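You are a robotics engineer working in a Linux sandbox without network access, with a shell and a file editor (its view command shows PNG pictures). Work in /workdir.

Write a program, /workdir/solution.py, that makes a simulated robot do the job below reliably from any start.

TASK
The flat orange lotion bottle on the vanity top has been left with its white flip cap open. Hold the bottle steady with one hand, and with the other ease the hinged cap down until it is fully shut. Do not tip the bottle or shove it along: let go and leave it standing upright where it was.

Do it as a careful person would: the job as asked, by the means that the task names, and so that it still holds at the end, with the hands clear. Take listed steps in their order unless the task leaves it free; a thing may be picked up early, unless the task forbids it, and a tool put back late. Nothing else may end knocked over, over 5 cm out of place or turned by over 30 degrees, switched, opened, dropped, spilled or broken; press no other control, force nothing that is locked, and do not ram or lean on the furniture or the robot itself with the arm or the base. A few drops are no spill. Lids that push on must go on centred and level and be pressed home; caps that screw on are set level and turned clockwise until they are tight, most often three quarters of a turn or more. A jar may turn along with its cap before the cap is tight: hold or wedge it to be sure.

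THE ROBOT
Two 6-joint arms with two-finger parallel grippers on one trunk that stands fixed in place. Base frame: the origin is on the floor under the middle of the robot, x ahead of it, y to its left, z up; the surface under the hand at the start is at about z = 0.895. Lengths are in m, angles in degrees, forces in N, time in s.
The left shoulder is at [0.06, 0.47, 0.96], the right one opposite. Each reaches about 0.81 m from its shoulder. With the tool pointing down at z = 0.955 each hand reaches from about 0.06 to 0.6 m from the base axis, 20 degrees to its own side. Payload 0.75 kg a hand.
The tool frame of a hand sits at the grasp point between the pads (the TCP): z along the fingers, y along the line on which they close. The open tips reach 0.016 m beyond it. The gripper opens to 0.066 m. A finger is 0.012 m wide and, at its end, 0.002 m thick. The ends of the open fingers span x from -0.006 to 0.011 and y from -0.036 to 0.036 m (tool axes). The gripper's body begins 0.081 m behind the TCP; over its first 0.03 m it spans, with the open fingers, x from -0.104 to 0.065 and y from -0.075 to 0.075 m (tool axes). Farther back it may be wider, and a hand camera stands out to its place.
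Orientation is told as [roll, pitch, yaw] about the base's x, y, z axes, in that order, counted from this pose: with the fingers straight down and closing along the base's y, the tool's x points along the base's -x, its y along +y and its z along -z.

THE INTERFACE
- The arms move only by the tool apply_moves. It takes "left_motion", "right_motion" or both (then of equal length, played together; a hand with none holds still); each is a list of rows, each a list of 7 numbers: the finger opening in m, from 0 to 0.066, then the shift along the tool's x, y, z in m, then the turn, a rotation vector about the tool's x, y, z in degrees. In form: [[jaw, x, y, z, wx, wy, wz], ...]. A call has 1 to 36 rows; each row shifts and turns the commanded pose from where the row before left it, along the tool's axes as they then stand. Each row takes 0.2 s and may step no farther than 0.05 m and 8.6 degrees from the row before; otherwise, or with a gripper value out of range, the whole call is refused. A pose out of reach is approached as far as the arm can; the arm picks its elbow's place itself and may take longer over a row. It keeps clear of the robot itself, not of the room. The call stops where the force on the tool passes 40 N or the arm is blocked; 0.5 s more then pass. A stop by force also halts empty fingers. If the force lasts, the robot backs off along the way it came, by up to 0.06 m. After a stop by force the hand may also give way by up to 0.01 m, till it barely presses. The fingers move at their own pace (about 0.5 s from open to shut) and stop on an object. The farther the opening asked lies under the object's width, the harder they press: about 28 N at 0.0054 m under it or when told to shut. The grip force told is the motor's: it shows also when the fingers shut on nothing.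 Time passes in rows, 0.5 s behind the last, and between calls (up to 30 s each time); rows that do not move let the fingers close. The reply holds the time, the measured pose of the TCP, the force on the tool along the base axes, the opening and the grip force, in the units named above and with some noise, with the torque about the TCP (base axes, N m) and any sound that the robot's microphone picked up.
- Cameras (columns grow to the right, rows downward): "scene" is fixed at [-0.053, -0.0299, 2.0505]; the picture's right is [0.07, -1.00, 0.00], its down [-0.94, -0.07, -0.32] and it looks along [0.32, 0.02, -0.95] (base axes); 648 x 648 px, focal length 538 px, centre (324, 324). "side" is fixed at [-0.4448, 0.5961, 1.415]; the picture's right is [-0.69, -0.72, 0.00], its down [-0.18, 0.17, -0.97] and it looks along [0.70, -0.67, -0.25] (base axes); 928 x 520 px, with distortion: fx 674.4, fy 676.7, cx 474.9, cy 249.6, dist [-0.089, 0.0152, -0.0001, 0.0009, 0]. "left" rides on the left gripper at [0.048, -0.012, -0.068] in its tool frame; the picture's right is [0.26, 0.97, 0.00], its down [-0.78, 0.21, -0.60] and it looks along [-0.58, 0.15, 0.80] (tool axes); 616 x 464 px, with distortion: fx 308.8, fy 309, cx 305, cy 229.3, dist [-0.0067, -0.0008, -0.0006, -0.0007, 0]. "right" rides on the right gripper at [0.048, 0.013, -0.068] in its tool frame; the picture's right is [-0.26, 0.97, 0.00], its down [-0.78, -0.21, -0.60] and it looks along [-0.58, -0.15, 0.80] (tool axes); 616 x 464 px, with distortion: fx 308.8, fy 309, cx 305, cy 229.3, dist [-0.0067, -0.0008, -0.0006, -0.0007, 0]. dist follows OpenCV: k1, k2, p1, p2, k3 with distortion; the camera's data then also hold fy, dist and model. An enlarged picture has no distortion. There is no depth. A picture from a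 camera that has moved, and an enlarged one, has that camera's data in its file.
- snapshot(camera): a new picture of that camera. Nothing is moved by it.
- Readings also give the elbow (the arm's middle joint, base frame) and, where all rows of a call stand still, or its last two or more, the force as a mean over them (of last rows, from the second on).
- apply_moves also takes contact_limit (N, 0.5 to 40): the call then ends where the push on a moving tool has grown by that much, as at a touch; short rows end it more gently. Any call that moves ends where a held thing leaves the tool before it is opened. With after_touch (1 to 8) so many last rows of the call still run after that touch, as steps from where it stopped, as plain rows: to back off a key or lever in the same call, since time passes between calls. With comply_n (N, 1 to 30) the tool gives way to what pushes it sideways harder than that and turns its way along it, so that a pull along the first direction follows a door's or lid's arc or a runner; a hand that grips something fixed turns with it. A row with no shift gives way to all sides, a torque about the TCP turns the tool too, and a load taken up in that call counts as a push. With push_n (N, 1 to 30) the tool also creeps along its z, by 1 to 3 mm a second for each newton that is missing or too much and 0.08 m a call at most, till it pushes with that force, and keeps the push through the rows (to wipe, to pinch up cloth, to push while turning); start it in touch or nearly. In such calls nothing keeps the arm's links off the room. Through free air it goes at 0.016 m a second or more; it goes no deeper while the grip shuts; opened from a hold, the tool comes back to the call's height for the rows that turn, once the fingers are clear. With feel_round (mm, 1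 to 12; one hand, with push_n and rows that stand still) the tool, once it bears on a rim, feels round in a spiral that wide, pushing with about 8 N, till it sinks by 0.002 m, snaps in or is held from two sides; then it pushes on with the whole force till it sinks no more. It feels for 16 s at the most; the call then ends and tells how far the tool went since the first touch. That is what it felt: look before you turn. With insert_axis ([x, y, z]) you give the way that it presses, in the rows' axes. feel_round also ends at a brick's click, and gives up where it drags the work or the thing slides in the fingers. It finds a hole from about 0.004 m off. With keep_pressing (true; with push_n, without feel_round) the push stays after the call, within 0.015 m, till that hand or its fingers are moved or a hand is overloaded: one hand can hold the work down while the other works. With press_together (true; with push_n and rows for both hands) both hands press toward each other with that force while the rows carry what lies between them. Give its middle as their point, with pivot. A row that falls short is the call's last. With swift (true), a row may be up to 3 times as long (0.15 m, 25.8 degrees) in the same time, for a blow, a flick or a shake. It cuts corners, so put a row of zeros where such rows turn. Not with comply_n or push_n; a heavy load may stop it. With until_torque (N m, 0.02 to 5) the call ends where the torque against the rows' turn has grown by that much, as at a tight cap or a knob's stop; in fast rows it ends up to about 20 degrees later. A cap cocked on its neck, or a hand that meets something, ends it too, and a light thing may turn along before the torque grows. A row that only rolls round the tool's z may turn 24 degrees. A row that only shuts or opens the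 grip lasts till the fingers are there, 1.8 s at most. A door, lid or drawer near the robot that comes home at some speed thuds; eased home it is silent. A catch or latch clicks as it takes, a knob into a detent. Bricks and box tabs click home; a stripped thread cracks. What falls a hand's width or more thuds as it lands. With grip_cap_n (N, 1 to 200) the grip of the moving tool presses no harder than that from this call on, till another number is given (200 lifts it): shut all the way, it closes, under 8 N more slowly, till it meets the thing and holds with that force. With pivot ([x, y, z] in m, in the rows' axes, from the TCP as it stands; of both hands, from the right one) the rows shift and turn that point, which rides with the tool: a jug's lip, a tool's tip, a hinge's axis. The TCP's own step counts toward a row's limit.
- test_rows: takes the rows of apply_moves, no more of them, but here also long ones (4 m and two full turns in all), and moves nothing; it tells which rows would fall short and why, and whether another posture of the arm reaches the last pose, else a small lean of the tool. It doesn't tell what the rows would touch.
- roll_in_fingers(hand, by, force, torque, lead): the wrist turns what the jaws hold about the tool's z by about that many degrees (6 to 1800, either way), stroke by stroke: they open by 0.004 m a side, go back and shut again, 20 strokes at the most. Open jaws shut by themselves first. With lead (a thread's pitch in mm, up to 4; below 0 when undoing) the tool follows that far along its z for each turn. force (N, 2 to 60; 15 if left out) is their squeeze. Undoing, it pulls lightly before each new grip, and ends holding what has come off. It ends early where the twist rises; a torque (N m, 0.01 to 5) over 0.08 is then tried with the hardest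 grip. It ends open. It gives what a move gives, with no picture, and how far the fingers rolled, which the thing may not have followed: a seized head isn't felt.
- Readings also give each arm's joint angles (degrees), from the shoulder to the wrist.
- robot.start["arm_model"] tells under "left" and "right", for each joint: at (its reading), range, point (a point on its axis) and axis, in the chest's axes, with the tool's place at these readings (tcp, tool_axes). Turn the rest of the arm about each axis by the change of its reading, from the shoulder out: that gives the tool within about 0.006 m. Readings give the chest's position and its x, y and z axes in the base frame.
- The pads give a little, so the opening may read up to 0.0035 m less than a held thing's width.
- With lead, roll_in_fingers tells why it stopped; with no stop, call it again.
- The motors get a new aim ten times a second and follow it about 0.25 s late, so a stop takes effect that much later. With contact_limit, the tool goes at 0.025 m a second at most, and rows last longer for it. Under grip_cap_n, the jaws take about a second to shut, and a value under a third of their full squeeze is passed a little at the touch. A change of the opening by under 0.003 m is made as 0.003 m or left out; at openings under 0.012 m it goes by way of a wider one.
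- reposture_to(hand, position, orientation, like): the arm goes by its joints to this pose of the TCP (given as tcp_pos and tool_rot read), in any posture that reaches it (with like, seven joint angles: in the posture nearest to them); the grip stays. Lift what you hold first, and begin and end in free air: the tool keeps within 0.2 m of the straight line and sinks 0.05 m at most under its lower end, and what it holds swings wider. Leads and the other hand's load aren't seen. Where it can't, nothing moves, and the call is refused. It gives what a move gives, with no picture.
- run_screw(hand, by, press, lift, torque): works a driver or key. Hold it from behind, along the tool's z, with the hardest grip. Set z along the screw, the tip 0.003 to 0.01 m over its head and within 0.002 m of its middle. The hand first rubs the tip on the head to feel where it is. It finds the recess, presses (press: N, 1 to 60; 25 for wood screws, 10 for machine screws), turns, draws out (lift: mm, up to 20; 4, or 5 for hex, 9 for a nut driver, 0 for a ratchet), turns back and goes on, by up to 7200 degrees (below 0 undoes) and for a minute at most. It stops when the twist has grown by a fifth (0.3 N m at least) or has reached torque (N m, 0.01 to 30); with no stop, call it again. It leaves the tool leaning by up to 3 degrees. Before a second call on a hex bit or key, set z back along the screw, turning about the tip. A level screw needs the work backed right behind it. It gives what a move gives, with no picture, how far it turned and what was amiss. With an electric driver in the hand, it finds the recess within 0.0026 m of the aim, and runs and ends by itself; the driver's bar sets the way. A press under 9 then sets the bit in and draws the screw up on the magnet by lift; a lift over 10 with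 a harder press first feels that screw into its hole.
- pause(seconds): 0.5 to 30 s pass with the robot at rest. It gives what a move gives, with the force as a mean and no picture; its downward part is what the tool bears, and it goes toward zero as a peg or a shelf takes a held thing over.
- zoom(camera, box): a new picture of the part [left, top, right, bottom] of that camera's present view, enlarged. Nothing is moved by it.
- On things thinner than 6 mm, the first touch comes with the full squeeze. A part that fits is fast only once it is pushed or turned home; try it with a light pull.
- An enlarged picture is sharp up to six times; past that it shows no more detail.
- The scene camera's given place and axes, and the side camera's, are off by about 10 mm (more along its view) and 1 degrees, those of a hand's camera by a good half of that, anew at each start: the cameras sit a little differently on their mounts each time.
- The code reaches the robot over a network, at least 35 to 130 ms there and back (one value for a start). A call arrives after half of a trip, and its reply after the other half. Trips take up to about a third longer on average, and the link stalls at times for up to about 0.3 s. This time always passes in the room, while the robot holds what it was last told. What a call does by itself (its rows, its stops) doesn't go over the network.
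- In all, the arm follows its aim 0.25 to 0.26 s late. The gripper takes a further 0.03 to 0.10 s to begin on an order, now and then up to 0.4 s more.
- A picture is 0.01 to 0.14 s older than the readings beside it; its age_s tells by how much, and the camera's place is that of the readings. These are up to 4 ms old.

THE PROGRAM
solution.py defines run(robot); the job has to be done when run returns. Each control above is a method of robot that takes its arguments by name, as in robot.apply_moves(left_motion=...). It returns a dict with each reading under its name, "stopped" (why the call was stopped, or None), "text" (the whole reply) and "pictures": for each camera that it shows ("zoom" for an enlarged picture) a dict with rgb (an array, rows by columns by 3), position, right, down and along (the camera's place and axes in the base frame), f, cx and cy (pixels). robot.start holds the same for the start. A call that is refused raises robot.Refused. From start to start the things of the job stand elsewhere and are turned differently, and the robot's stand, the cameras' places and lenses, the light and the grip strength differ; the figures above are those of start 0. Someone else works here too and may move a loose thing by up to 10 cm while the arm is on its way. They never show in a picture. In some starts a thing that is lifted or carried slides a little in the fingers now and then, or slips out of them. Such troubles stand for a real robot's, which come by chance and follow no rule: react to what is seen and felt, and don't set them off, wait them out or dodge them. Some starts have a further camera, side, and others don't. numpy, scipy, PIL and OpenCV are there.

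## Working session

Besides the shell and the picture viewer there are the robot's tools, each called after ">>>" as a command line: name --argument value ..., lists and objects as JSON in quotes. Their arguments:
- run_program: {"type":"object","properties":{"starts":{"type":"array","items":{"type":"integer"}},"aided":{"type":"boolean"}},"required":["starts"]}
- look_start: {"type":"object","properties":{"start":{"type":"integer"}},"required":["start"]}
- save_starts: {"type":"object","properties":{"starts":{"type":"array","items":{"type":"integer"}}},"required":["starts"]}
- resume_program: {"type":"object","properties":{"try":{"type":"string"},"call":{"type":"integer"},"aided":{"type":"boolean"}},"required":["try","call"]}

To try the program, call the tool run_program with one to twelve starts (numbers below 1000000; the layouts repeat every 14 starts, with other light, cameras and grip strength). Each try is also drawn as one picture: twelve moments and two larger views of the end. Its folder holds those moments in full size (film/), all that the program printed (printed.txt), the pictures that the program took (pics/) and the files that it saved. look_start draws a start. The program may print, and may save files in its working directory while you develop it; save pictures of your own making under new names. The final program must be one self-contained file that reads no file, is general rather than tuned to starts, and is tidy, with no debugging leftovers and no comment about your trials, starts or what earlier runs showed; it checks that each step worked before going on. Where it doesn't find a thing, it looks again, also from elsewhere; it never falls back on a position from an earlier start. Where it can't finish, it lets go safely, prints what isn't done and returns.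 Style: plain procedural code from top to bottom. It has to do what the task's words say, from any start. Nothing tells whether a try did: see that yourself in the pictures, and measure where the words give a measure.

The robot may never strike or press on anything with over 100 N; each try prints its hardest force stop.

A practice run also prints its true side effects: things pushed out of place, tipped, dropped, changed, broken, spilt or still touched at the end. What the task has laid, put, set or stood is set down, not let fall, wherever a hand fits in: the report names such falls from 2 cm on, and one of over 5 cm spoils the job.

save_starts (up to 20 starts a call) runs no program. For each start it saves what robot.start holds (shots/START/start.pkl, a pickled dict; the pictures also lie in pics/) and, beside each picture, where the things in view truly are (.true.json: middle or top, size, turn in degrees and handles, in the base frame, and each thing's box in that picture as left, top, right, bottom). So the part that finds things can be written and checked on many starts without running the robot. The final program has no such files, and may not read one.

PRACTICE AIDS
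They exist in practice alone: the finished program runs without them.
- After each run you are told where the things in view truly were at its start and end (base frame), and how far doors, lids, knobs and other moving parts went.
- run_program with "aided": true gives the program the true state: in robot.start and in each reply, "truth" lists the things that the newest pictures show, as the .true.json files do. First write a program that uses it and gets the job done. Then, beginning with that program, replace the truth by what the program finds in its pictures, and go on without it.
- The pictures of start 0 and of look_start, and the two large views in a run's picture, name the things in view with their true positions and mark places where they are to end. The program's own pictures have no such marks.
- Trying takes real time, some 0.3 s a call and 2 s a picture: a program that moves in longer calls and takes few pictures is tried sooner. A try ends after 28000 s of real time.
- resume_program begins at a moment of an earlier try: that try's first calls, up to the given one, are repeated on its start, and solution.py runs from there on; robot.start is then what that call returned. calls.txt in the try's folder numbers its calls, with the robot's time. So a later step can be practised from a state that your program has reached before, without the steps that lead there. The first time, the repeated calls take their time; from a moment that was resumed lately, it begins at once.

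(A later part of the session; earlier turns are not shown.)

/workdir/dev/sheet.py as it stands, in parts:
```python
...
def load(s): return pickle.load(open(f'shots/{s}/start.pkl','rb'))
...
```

View /workdir/dev/sheet_all.png

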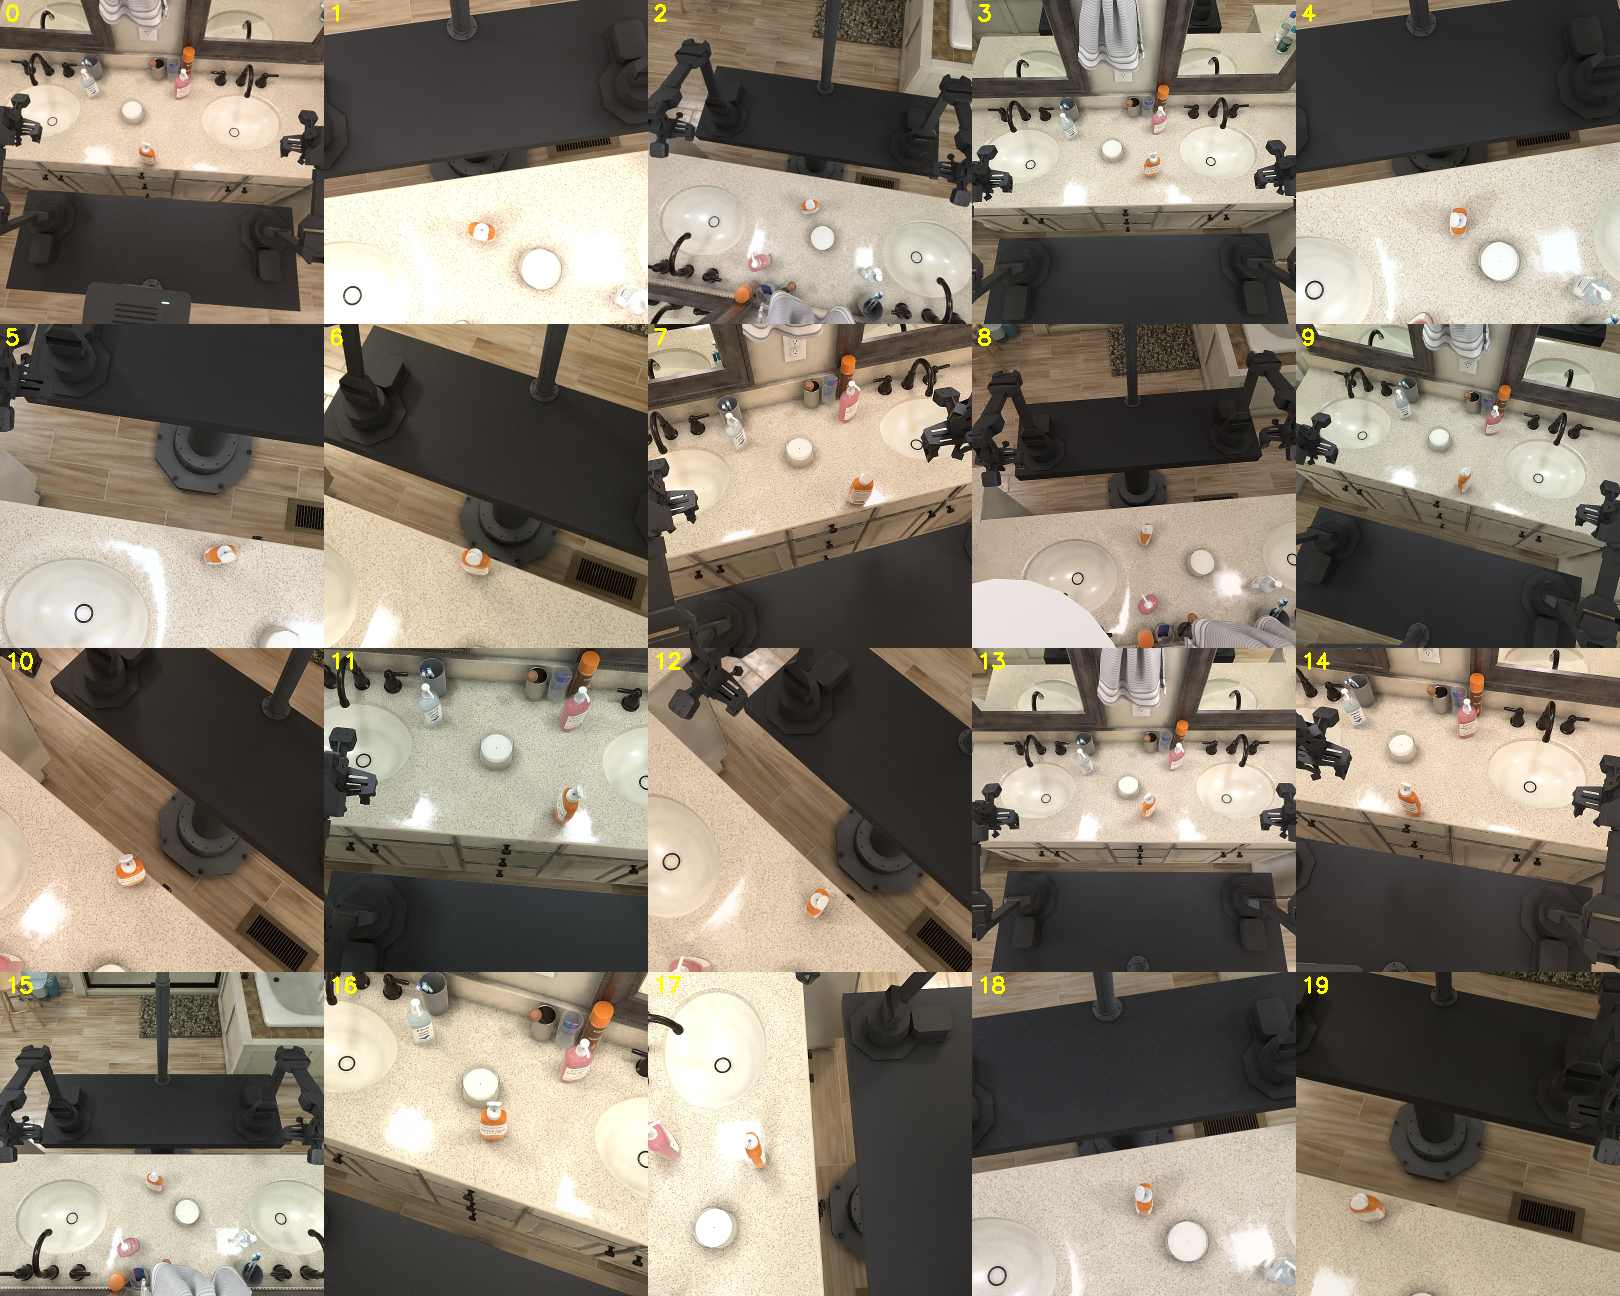

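View /workdir/dev/sheet_crop.png

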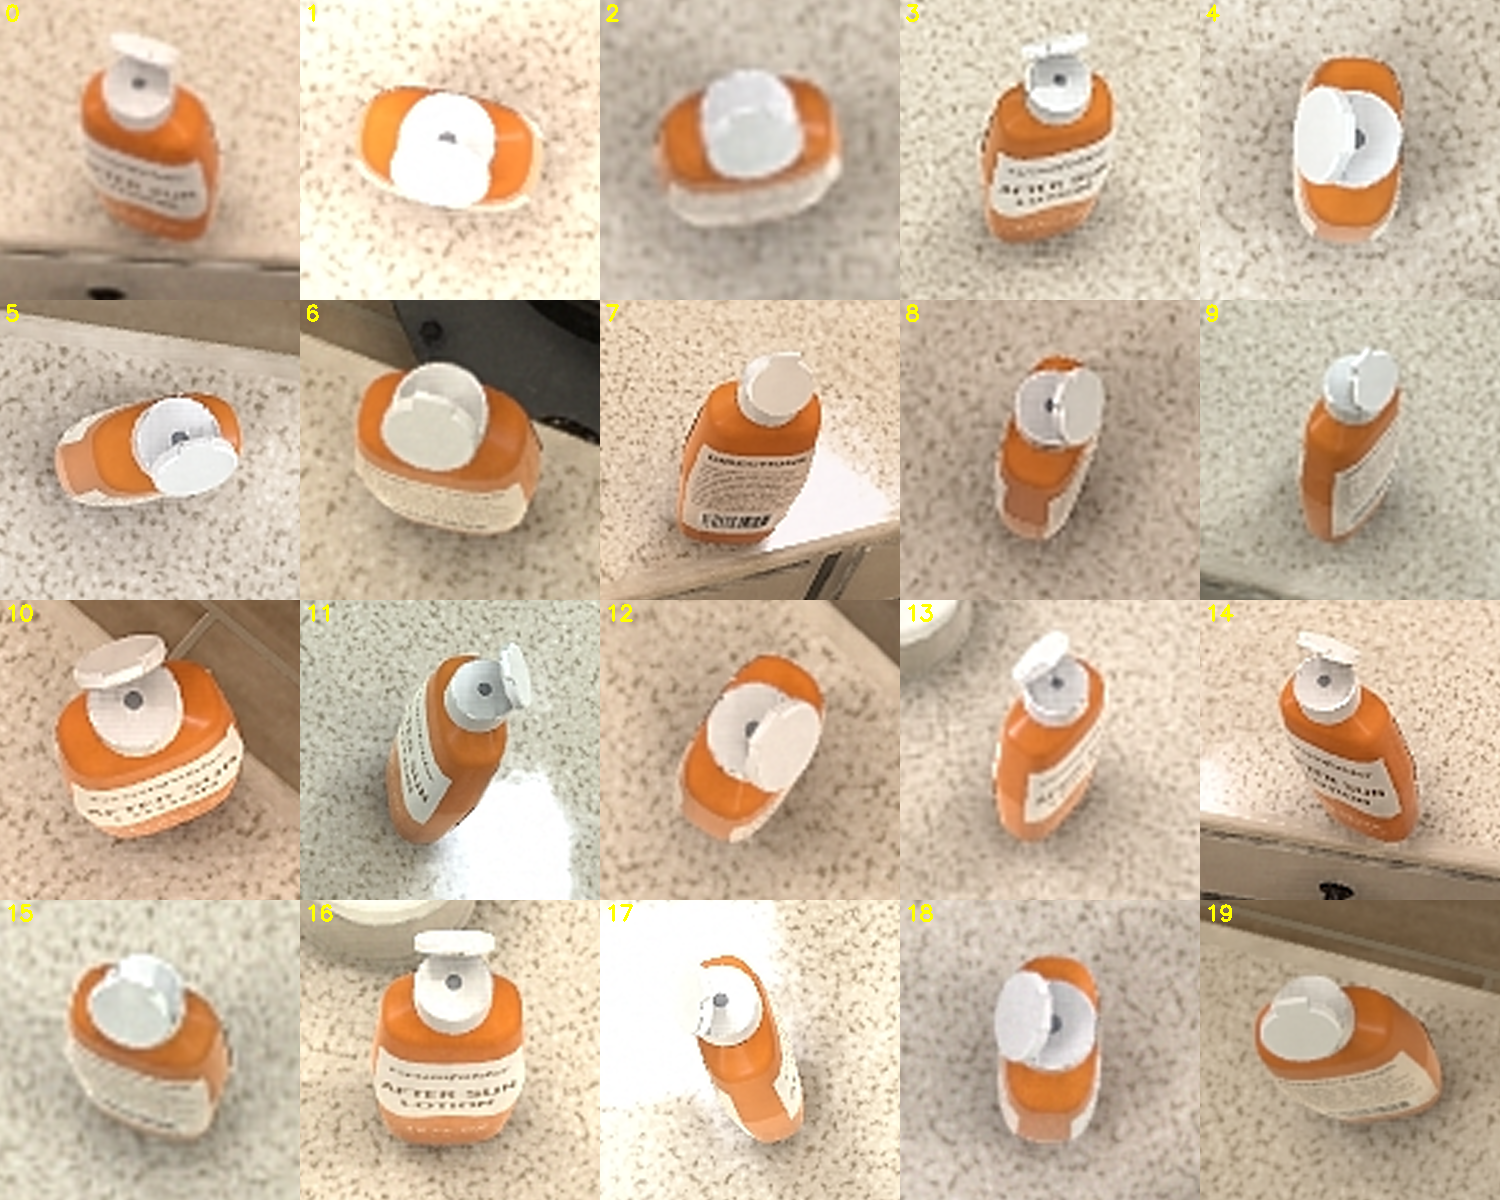

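View /workdir/dev/sheet_side.png

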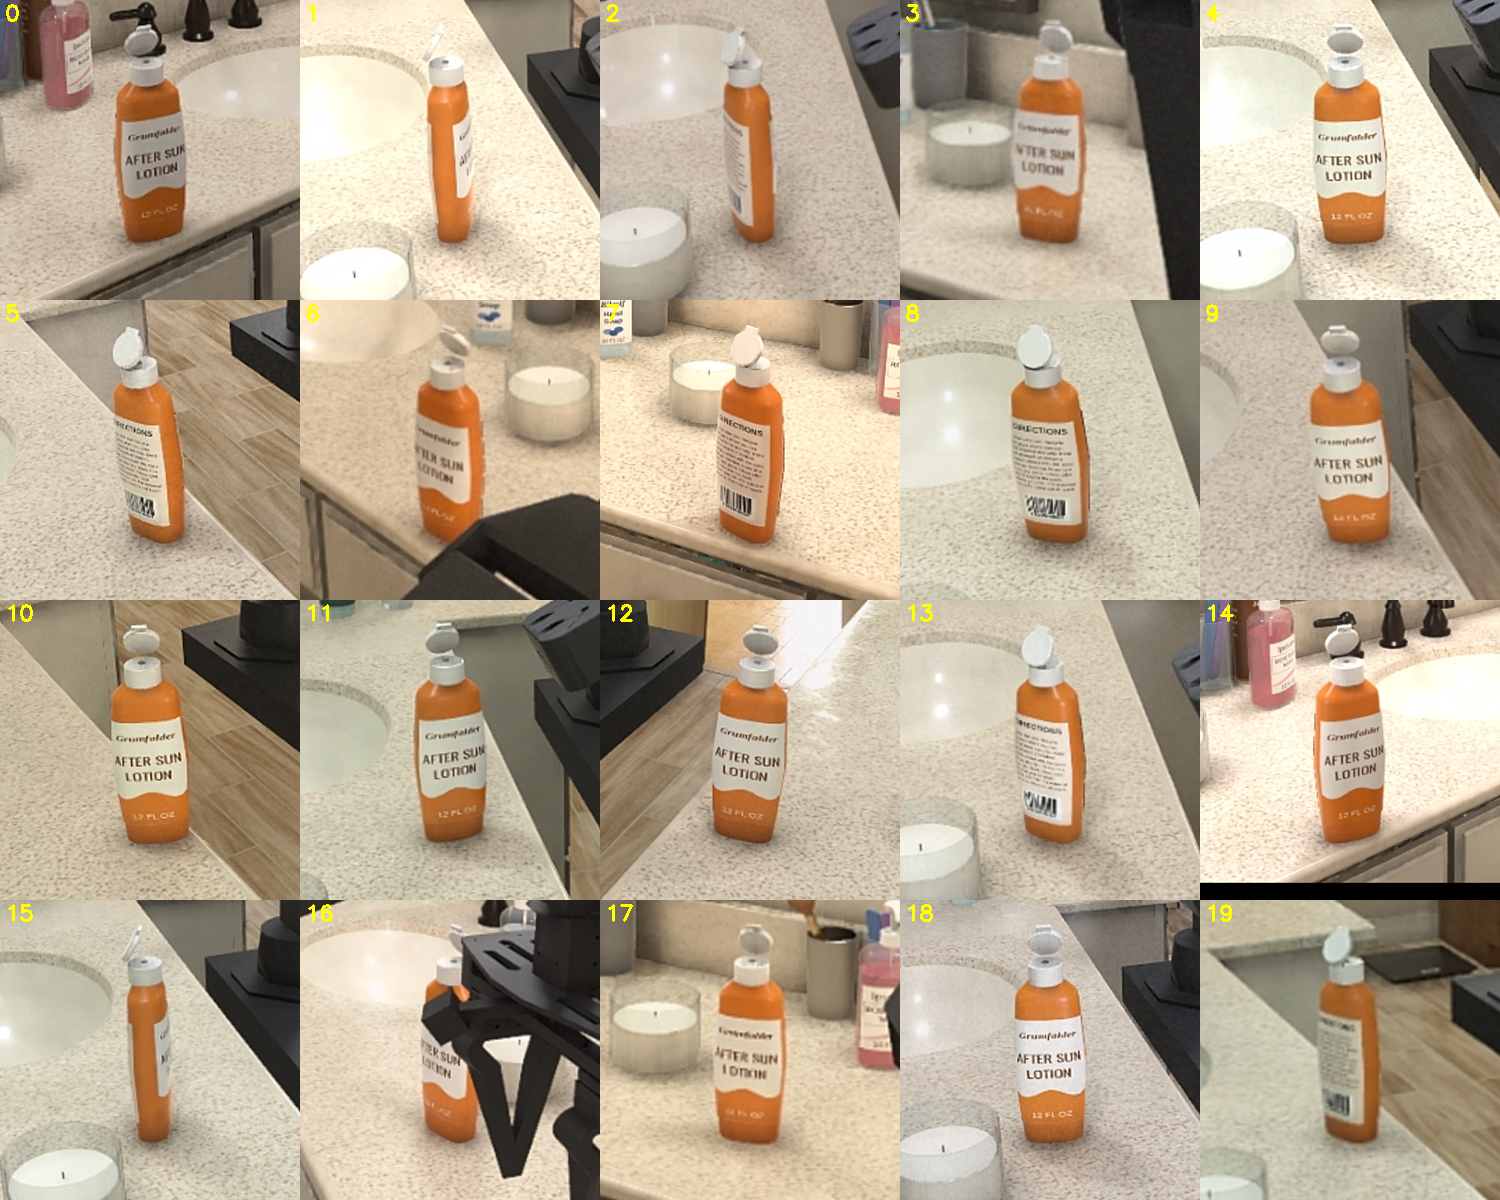

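```bash
cd /workdir; cat > dev/base.py <<'E'
import numpy as np, cv2, pickle, time
from scipy.spatial.transform import Rotation as Rot
R0 = np.diag([-1.0, 1.0, -1.0])
def pose(r, h):
    return np.array(r[h + '_tcp_pos'], float), Rot.from_euler('xyz', r[h + '_tool_rot'], degrees=True).as_matrix() @ R0
def rpy(R):
    return Rot.from_matrix(R @ R0).as_euler('xyz', degrees=True).tolist()
def aim(az, dip, roll=0):
    a, d = np.radians([az, dip])
    z = np.array([np.cos(a) * np.cos(d), np.sin(a) * np.cos(d), -np.sin(d)])
    y = np.array([-np.sin(a), np.cos(a), 0])
    return np.column_stack([np.cross(y, z), y, z]) @ Rot.from_euler('z', roll, degrees=True).as_matrix()
def rows_to(p, R, p2, R2, jaw, step=0.03, turn=6):
    w = Rot.from_matrix(R.T @ R2).as_rotvec()
    n = max(1, int(np.ceil(max(np.linalg.norm(p2 - p) / step, np.degrees(np.linalg.norm(w)) / turn))))
    out = []
    for i in range(n):
        Ri = R @ Rot.from_rotvec(w * i / n).as_matrix()
        out.append([jaw, *(Ri.T @ (p2 - p) / n), *np.degrees(w / n)])
    return [[float(v) for v in r] for r in out]
def proj(c, P):
    d = np.atleast_2d(P) - c['position']
    z = d @ c['along']
    return np.stack([c['cx'] + c['f'] * (d @ c['right']) / z, c['cy'] + c.get('fy', c['f']) * (d @ c['down']) / z], -1)
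def box_around(c, P, m=1.15):
    uv = proj(c, P); lo, hi = uv.min(0), uv.max(0); ce = (lo + hi) / 2; r = (hi - lo).max() / 2 * m
    H, W = c['rgb'].shape[:2]
    return [int(max(0, ce[0] - r)), int(max(0, ce[1] - r)), int(min(W, ce[0] + r)), int(min(H, ce[1] + r))]
E
cat > dev/e1.py <<'E'
def run(robot):
    s = robot.start
    log = []
    def keep(tag, r):
        log.append((tag, r)); return r
    print(type(s['truth']), str(s['truth'])[:300])
    T = s['truth']
    if isinstance(T, dict): T = T.get('things', T)
    b = [o for o in T if o['name'] == 'after sun lotion'][0]
    c = np.array(b['centre']); yaw = b['yaw']
    corners = np.array([[c[0] + dx, c[1] + dy, z] for dx in (-.04, .04) for dy in (-.04, .04) for z in (.895, 1.115)])
    for cam in ('scene', 'side'):
        r = keep('zoom_' + cam, robot.zoom(camera=cam, box=box_around(s['pictures'][cam], corners)))
    print(r['text']); print(r.keys()); print({k: v for k, v in r['pictures']['zoom'].items() if k != 'rgb'}, r['pictures']['zoom']['rgb'].shape)
    p, R = pose(s, 'right')
    keep('zoom_grip', robot.zoom(camera='side', box=box_around(s['pictures']['side'], np.array([p - [0, 0, .03], p + [0, 0, .24]]))))
    h = 'left'
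    p, R = pose(s, h)
    az = yaw
    R2 = aim(az, 20)
    for tag, p2 in (('far', c + [0, 0, .02] - 0.20 * R2[:, 2]), ('mid', c + [0, 0, .02] - 0.12 * R2[:, 2]), ('near', c + [0, 0, .02] - 0.07 * R2[:, 2])):
        rows = rows_to(p, R, p2, R2, 0.066)
        t = robot.test_rows(**{h + '_motion': rows}); print(t['text'])
        t0 = time.time()
        r = keep(tag, robot.apply_moves(**{h + '_motion': rows}))
        print(tag, time.time() - t0, len(rows), list(r['pictures']))
        if tag == 'far': print(r['text'])
        pm, Rm = pose(r, h)
        print('err', (pm - p2).round(4), Rot.from_matrix(Rm @ R2.T).as_rotvec(degrees=True).round(1), r[h + '_joint angles'], r[h + '_wrist_force'], r['clock'])
        p, R = p2, R2
        r = keep(tag + '_snap', robot.snapshot(camera=h))
        pm, Rm = pose(r, h) if h + '_tcp_pos' in r else (pm, Rm)
        print('err', (pm - p2).round(4), r.get('clock'))
    keep('zoom_side_hand', robot.zoom(camera='side', box=box_around(s['pictures']['side'], np.array([c - [0, 0, .1], c + [0, .3, .2]]))))
    keep('zoom_scene_hand', robot.zoom(camera='scene', box=box_around(s['pictures']['scene'], np.array([c - [0, 0.05, .1], c + [0, .3, .2]]))))
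    for jaw in (0.04, 0.02, 0.0):
        r = keep('jaw%g' % jaw, robot.apply_moves(left_motion=[[jaw, 0, 0, 0, 0, 0, 0]] * 3, right_motion=[[jaw, 0, 0, 0, 0, 0, 0]] * 3))
        pm, Rm = pose(r, h)
        print(jaw, r['left_grip_width'], r['left_gripper_force'], (pm - p2).round(4), r['clock'])
    pickle.dump((s, log), open('log.pkl', 'wb'))
E
cat dev/base.py dev/e1.py > solution.py
```

```text
(no output)
```

>>> run_program --starts '[0]' --aided true

```text
start 0: the program ran to its end; ended at 13 s after 17 calls; force stops 0; side effects: none; picture: runs/002_start0/film.png
truly, at the start (base frame, m): after sun lotion middle [0.325, 0.055, 0.986], turned -105.0 degrees; after sun lotion cap middle [0.335, 0.052, 1.095], turned to 60.0 degrees (shut 0.0, open 125.0); hand soap pump middle [0.656, 0.35, 1.074], slid to -0.0 (shut 0.0, open 0.014); distilled water bottle cap middle [0.36, -0.85, 1.058], turned -90.0 degrees; mint mouthwash bottle cap middle [0.46, -0.835, 1.048], turned -80.0 degrees; hand soap middle [0.662, 0.355, 0.971], turned -50.0 degrees; distilled water bottle middle [0.36, -0.85, 0.979], turned -90.0 degrees; mint mouthwash bottle middle [0.46, -0.835, 0.974], turned -80.0 degrees
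truly, at the end (base frame, m): after sun lotion middle [0.325, 0.055, 0.986], turned -105.0 degrees; after sun lotion cap middle [0.335, 0.052, 1.095], turned to 60.0 degrees (shut 0.0, open 125.0); jar candle middle [0.56, 0.148, 0.932], turned 0.0 degrees; top vanity drawer middle [0.493, 0.091, 0.765], slid to 0.0 (shut 0.0, open 0.39); dental tape lid middle [0.464, 0.092, 0.748], turned to -0.0 degrees (shut 0.0, open 120.0); distilled water bottle cap middle [0.36, -0.85, 1.058], turned -90.0 degrees; hand soap pump middle [0.656, 0.35, 1.074], slid to -0.0 (shut 0.0, open 0.014); rose hand wash pump middle [0.684, -0.079, 1.074], slid to -0.0 (shut 0.0, open 0.014); hand soap middle [0.662, 0.355, 0.971], turned -50.0 degrees; rose hand wash middle [0.69, -0.075, 0.971], turned -60.0 degrees; mint mouthwash bottle cap middle [0.46, -0.835, 1.048], turned -80.0 degrees; powder brush middle [0.771, 0.049, 0.984], turned -111.0 degrees; distilled water bottle middle [0.36, -0.85, 0.979], turned -90.0 degrees; mint mouthwash bottle middle [0.46, -0.835, 0.974], turned -80.0 degrees
truly, parts that move: after sun lotion cap turns from 0 (shut) to 125 (open) degrees: 60 at the start, 60 to 60 on the way, 60 at the end; hand soap pump slides from 0 (shut) to 14 (open) mm: -0 at the start, -0 to -0 on the way, -0 at the end; top vanity drawer slides from 0 (shut) to 390 (open) mm: 0 at the start, 0 to 0 on the way, 0 at the end; dental tape lid turns from 0 (shut) to 120 (open) degrees: -0 at the start, -0 to -0 on the way, -0 at the end; rose hand wash pump slides from 0 (shut) to 14 (open) mm: -0 at the start, -0 to -0 on the way, -0 at the end
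<class 'list'> [{'name': 'after sun lotion', 'centre': [0.325, 0.055, 0.986], 'size': [0.07, 0.041, 0.182], 'yaw': -105.0, 'tilt': 0, 'foot_top_z': [0.895, 1.077]}, {'name': 'after sun lotion cap', 'centre': [0.335, 0.052, 1.095], 'handles': [[0.327, 0.054, 1.111]], 'moves': 'turns', 'axis': [0.26, 0.97, 0.0], 'pi
2.62 times; it has an f, cx and cy of its own
dict_keys(['stopped', 'text', '2.62 times; it has an f, cx and cy of its own', 'truth', 'pictures'])
{'position': array([-0.4448,  0.5961,  1.415 ]), 'right': array([-0.6924, -0.7215,  0.    ]), 'down': array([-0.1782,  0.171 , -0.969 ]), 'along': array([ 0.6991, -0.671 , -0.247 ]), 'f': 1765.6, 'cx': 723.4, 'cy': -45.5, 'age_s': 0.075} (518, 928, 3)
every row is in reach
far 5.076565742492676 21 []
clock: 5.3
left_tcp_pos: [0.372, 0.2391, 1.0714]
left_tool_rot: [-0.9, -69.3, -103.6]
left_wrist_force: [-14.7, 1.6, -3.2]
left_ft_torque: [0.25, -0.17, 0.24]
left_grip_width: 0.0661
left_gripper_force: 0.0
left_joint angles: [7.9, 4.7, 0.0, 107.1, 68.3, 88.2, -112.4]
left_elbow: [0.1431, 0.4581, 1.2541]
right_tcp_pos: [0.3004, -0.4707, 1.158]
right_tool_rot: [0.0, 0.4, 0.1]
right_wrist_force: [-0.7, 0.2, -1.3]
right_ft_torque: [-0.02, -0.18, -0.03]
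right_grip_width: 0.0661
right_gripper_force: 0.2
right_joint angles: [-0.1, -19.2, 0.0, 90.8, 0.0, 108.9, -0.2]
right_elbow: [0.0169, -0.47, 1.263]
left joints allow a turn about the tool's z of: [60.0, -280.0]
chest position: [0.0, -0.0001, 0.9599]
chest axes: [[1.0, 0.0, 0.0], [0.0, 1.0, 0.0], [0.0, 0.0, 1.0]]
err [-0.0016  0.0026 -0.003 ] [0.8 0.1 0.6] [7.9, 4.7, 0.0, 107.1, 68.3, 88.2, -112.4] [-14.7, 1.6, -3.2] 5.3
err [-0.0016  0.0026 -0.003 ] None
every row is in reach
mid 1.288588047027588 3 []
err [0.0005 0.0025 0.0039] [ 0.4 -0.7 -0.3] [19.7, 6.7, 0.0, 108.9, 73.0, 77.2, -113.5] [3.4, 0.2, 5.2] 6.8
err [0.0005 0.0025 0.0039] None
every row is in reach
near 1.1433742046356201 2 []
err [-0.0001  0.004   0.0029] [ 0.4 -0.7 -0.3] [26.8, 9.2, 0.0, 109.3, 76.6, 70.4, -114.7] [3.0, -0.7, 5.4] 8.0
err [-0.0001  0.004   0.0029] None
0.04 0.04 0.1 [-0.0003  0.0033  0.0019] 9.8
0.02 0.0199 0.0 [-0.0003  0.0031  0.0012] 11.2
0.0 0.0 21.3 [-0.0003  0.0031  0.0011] 12.7
```

```bash
cd /workdir; ls -R runs/002_start0 | head -70; cat runs/002_start0/calls.txt | cut -c1-150
```

```text
runs/002_start0:
calls.txt
film
film.png
log.pkl
pics
printed.txt
solution.py

runs/002_start0/film:
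00_0s.png
01_0s.png
02_5s.png
03_5s.png
04_5s.png
05_5s.png
06_11s.png
07_11s.png
08_11s.png
09_11s.png
10_13s.png
11_13s.png

runs/002_start0/pics:
000_left.json
000_left.png
000_right.json
000_right.png
000_scene.json
000_scene.png
000_side.json
000_side.png
001_zoom.json
001_zoom.png
002_zoom.json
002_zoom.png
003_zoom.json
003_zoom.png
007_left.json
007_left.png
010_left.json
010_left.png
013_left.json
013_left.png
014_zoom.json
014_zoom.png
015_zoom.json
015_zoom.png
1 0.1 s zoom
2 0.2 s zoom
3 0.4 s zoom
4 0.5 s test_rows
5 5.3 s apply_moves
6 5.4 s snapshot
7 5.5 s test_rows
8 6.8 s apply_moves
9 6.9 s snapshot
10 7.0 s test_rows
11 8.0 s apply_moves
12 8.1 s snapshot
13 8.3 s zoom
14 8.4 s zoom
15 9.8 s apply_moves
16 11.2 s apply_moves
17 12.7 s apply_moves
```

View /workdir/runs/002_start0/film.png

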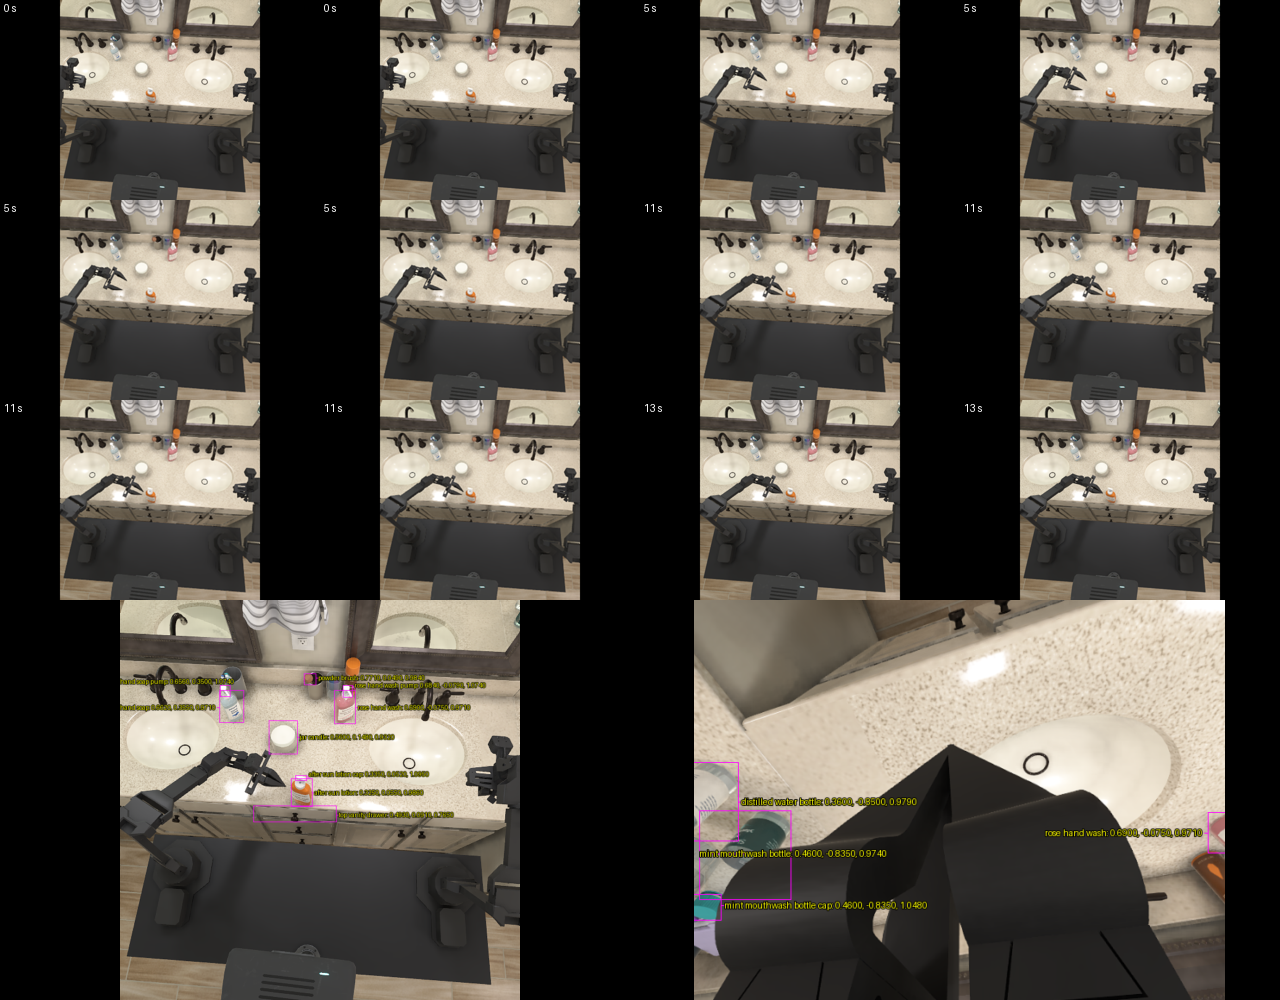

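```bash
cd /workdir; cat > dev/mont.py <<'E'
import cv2,sys,numpy as np
def mont(ims,out,cols=3,h=464,labels=None):
    L=[]
    for i,a in enumerate(ims):
        if isinstance(a,str): lab=a.split('/')[-1]; a=cv2.imread(a)
        else: lab=labels[i] if labels else str(i); a=np.ascontiguousarray(a[:,:,::-1])
        a=cv2.resize(a,(int(a.shape[1]*h/a.shape[0]),h),interpolation=cv2.INTER_AREA); cv2.putText(a,lab,(4,16),0,.5,(0,255,255),1,cv2.LINE_AA); L.append(a)
    rows=[np.hstack(L[i:i+cols]) for i in range(0,len(L),cols)]
    W=max(r.shape[1] for r in rows)
    cv2.imwrite(out,np.vstack([np.pad(r,((0,0),(0,W-r.shape[1]),(0,0))) for r in rows]))
if __name__=='__main__':
    mont(sys.argv[4:],sys.argv[1],int(sys.argv[2]),int(sys.argv[3]))
E
P=runs/002_start0/pics; python3 dev/mont.py dev/m.png 3 420 $P/007_left.png $P/010_left.png $P/013_left.png $P/001_zoom.png $P/002_zoom.png $P/015_zoom.png $P/003_zoom.png $P/014_zoom.png; python3 -c "
import cv2,glob
for f in sorted(glob.glob('$P/*zoom.png')): print(f,cv2.imread(f).shape, open(f[:-3]+'json').read()[-70:])"
```

```text
runs/002_start0/pics/001_zoom.png (648, 648, 3) 0229, -0.9459], "f": 3958.2, "cx": 552.3, "cy": 430.8, "age_s": 0.091}
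runs/002_start0/pics/002_zoom.png (518, 928, 3) 0.671, -0.247], "f": 1765.6, "cx": 723.4, "cy": -45.5, "age_s": 0.075}
runs/002_start0/pics/003_zoom.png (518, 928, 3) -0.671, -0.247], "f": 2081.3, "cx": 46.9, "cy": 544.8, "age_s": 0.062}
runs/002_start0/pics/014_zoom.png (518, 928, 3) -0.671, -0.247], "f": 1298.4, "cx": 875.3, "cy": 36.4, "age_s": 0.068}
runs/002_start0/pics/015_zoom.png (648, 648, 3) 0229, -0.9459], "f": 1521.0, "cx": 616.9, "cy": 394.7, "age_s": 0.087}
```

View /workdir/dev/m.png

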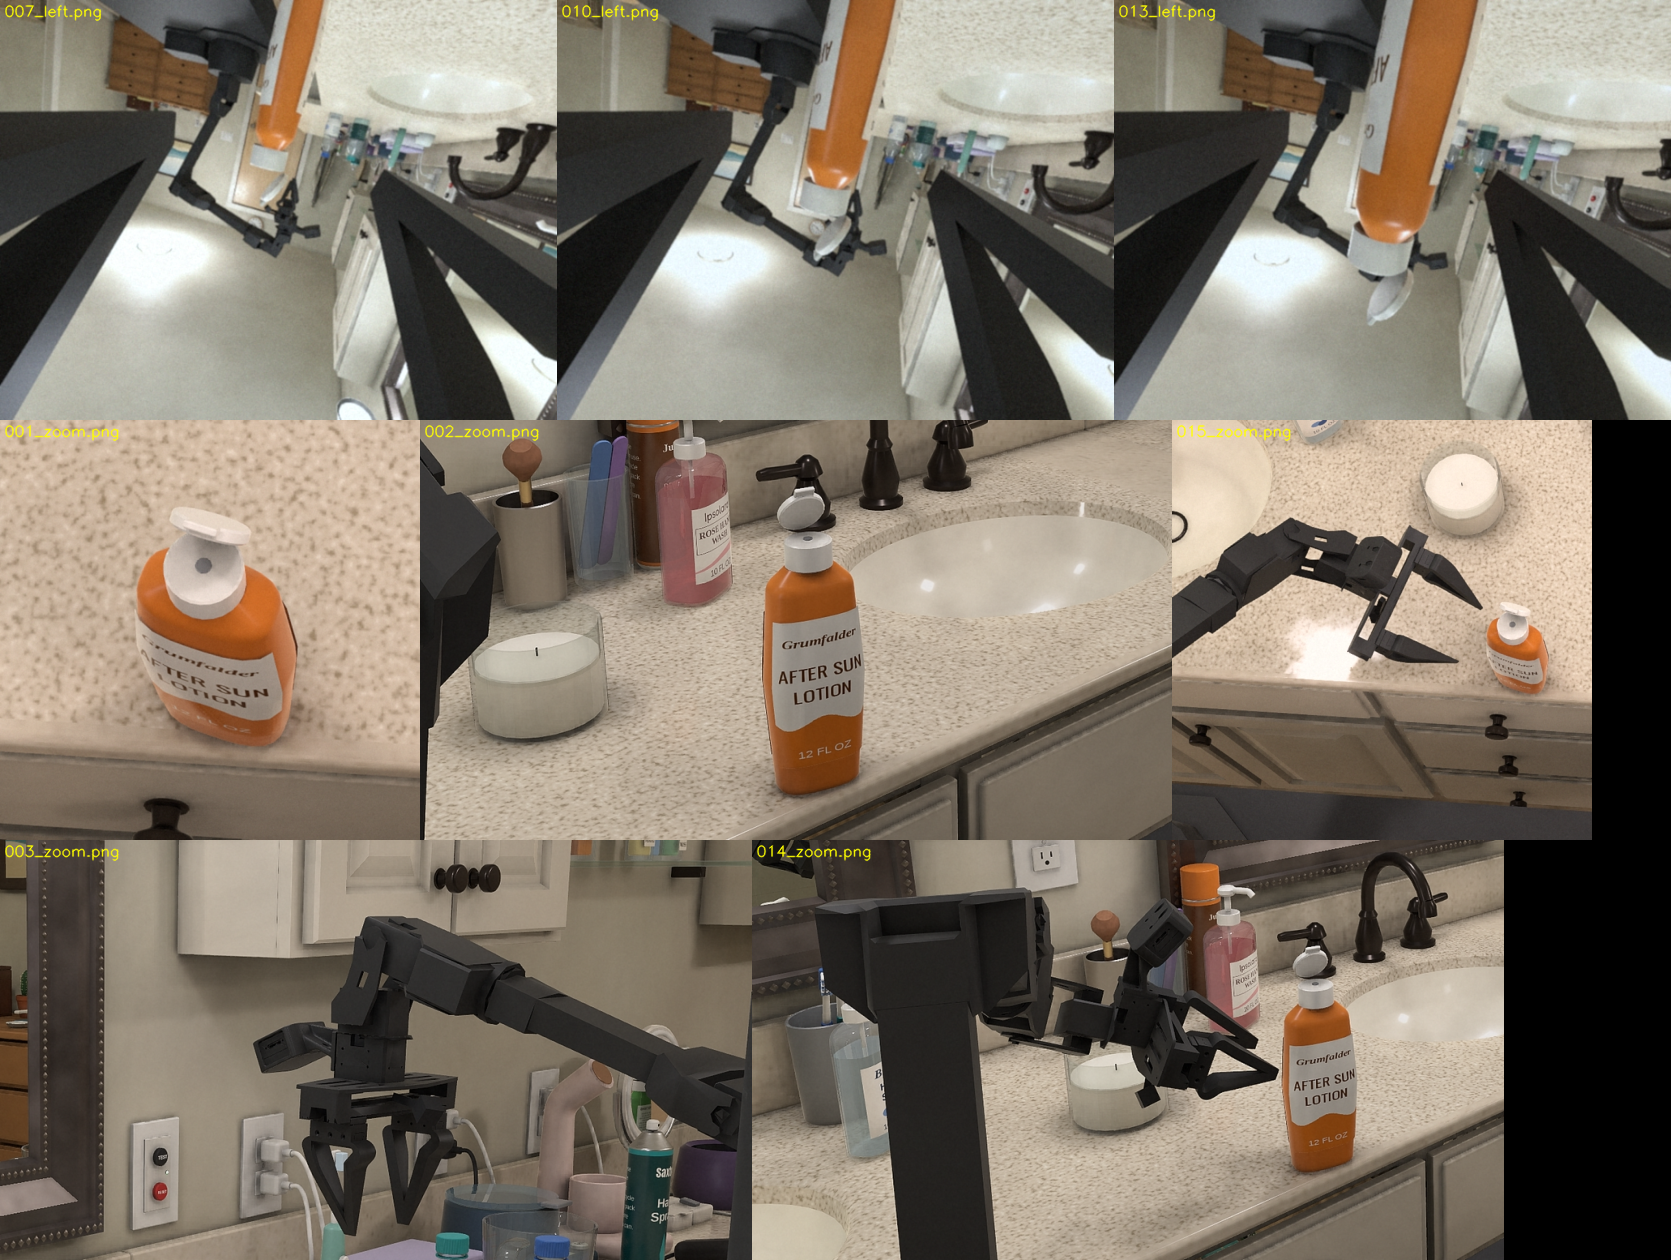

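```bash
cd /workdir; python3 -c "
import json,glob,numpy as np
for s in range(14):
    T={}
    for ss in (s,s+14):
      for f in glob.glob(f'shots/{ss}/pics/*.true.json'):
        for o in json.load(open(f))['things']: T[o['name']]=o
    b=T['after sun lotion']; 
    out=f\"{s} bottle {b['centre'][:2]} yaw {b['yaw']}\"
    for n in ('jar candle','hand soap','rose hand wash','distilled water bottle'):
        if n in T: out+=f\" | {n[:8]} {T[n]['centre'][:2]} {T[n].get('yaw')}\"
    print(out)
    if 'jar candle' in T: cs=T['jar candle']
print(cs)
"
```

```text
0 bottle [0.325, 0.055] yaw -105.0 | jar cand [0.56, 0.148] 0.0 | hand soa [0.662, 0.355] -50.0 | distille [0.36, -0.85] -90.0
1 bottle [0.401, -0.03] yaw -110.0 | hand soa [0.612, 0.305] -50.0
2 bottle [0.452, 0.028] yaw -70.0 | hand soa [0.662, 0.305] -50.0
3 bottle [0.45, -0.082] yaw -76.0 | hand soa [0.662, 0.305] -50.0
4 bottle [0.399, 0.012] yaw 168.0 | hand soa [0.612, 0.305] -50.0
5 bottle [0.56, 0.01] yaw -68.0
6 bottle [0.388, 0.011] yaw -81.0
7 bottle [0.333, -0.05] yaw 74.0 | hand soa [0.662, 0.305] -50.0
8 bottle [0.543, -0.008] yaw -25.0 | distille [0.46, -0.8] -90.0
9 bottle [0.416, -0.023] yaw 158.0 | distille [0.41, -0.85] -90.0
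10 bottle [0.485, 0.017] yaw 151.0
11 bottle [0.384, -0.055] yaw -172.0 | hand soa [0.662, 0.355] -50.0 | distille [0.36, -0.85] -90.0
12 bottle [0.472, -0.013] yaw 10.0
13 bottle [0.438, -0.044] yaw -39.0
{'name': 'jar candle', 'centre': [0.56, 0.148, 0.932], 'size': [0.1, 0.1, 0.075], 'yaw': 0.0, 'tilt': 0, 'foot_top_z': [0.895, 0.97], 'box': [165, 212, 246, 297]}
```

```bash
cd /workdir; cat > dev/s2.py <<'E'
import sys; sys.path.insert(0,'dev')
from base import *; from mont import mont
L=[];lab=[]
for s in (1,2,3,5,7,8):
    d=pickle.load(open(f'shots/{s}/start.pkl','rb'))
    for h in ('left','right'):
        c=d['pictures'][h]; p,R=pose(d,h)
        print(s,h,c['rgb'].shape,c['f'],c['cx'],c['cy'],np.round(c.get('dist',0),3),(R.T@(c['position']-p)).round(4),(R.T@c['along']).round(3),(R.T@c['right']).round(3))
        im=c['rgb'].copy()
        for sy in (-1,1):
            for x in (-0.006,0.006):
                u=proj(c,p+R@[x,sy*0.033,0.016])[0]; cv2.circle(im,(int(u[0]),int(u[1])),3,(255,0,0),-1)
        L.append(im); lab.append(f'{s} {h}')
mont(L,'dev/m.png',4,310,lab)
E
python3 dev/s2.py
```

```text
1 left (464, 616, 3) 308.8 305.0 229.3 [-0.007 -0.001 -0.001 -0.001  0.   ] [ 0.0485 -0.0123 -0.068 ] [-0.575  0.153  0.803] [ 0.255  0.967 -0.001]
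1 right (464, 616, 3) 308.8 305.0 229.3 [-0.007 -0.001 -0.001 -0.001  0.   ] [ 0.0483  0.0124 -0.0681] [-0.574 -0.153  0.804] [-0.258  0.966  0.   ]
2 left (464, 616, 3) 308.8 305.0 229.3 [-0.007 -0.001 -0.001 -0.001  0.   ] [ 0.0473 -0.0119 -0.0681] [-0.576  0.152  0.803] [ 0.254  0.967 -0.001]
2 right (464, 616, 3) 308.8 305.0 229.3 [-0.007 -0.001 -0.001 -0.001  0.   ] [ 0.0476  0.0132 -0.0683] [-0.576 -0.153  0.803] [-0.256  0.967  0.001]
3 left (464, 616, 3) 308.8 305.0 229.3 [-0.007 -0.001 -0.001 -0.001  0.   ] [ 0.047  -0.0125 -0.068 ] [-0.577  0.153  0.802] [0.257 0.966 0.   ]
3 right (464, 616, 3) 308.8 305.0 229.3 [-0.007 -0.001 -0.001 -0.001  0.   ] [ 0.0471  0.0129 -0.0682] [-0.577 -0.152  0.802] [-0.255  0.967  0.   ]
5 left (464, 616, 3) 308.8 305.0 229.3 [-0.007 -0.001 -0.001 -0.001  0.   ] [ 0.048  -0.0118 -0.068 ] [-0.577  0.154  0.802] [0.258 0.966 0.   ]
5 right (464, 616, 3) 308.8 305.0 229.3 [-0.007 -0.001 -0.001 -0.001  0.   ] [ 0.0482  0.0132 -0.0679] [-0.577 -0.153  0.802] [-0.255  0.967  0.001]
7 left (464, 616, 3) 308.8 305.0 229.3 [-0.007 -0.001 -0.001 -0.001  0.   ] [ 0.0482 -0.0125 -0.0684] [-0.578  0.154  0.802] [ 0.255  0.967 -0.001]
7 right (464, 616, 3) 308.8 305.0 229.3 [-0.007 -0.001 -0.001 -0.001  0.   ] [ 0.0494  0.0129 -0.0668] [-0.578 -0.152  0.802] [-0.258  0.966 -0.003]
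8 left (464, 616, 3) 308.8 305.0 229.3 [-0.007 -0.001 -0.001 -0.001  0.   ] [ 0.0467 -0.013  -0.0681] [-0.578  0.152  0.802] [ 0.255  0.967 -0.   ]
8 right (464, 616, 3) 308.8 305.0 229.3 [-0.007 -0.001 -0.001 -0.001  0.   ] [ 0.047   0.0123 -0.0682] [-0.579 -0.153  0.801] [-0.257  0.966 -0.002]
```

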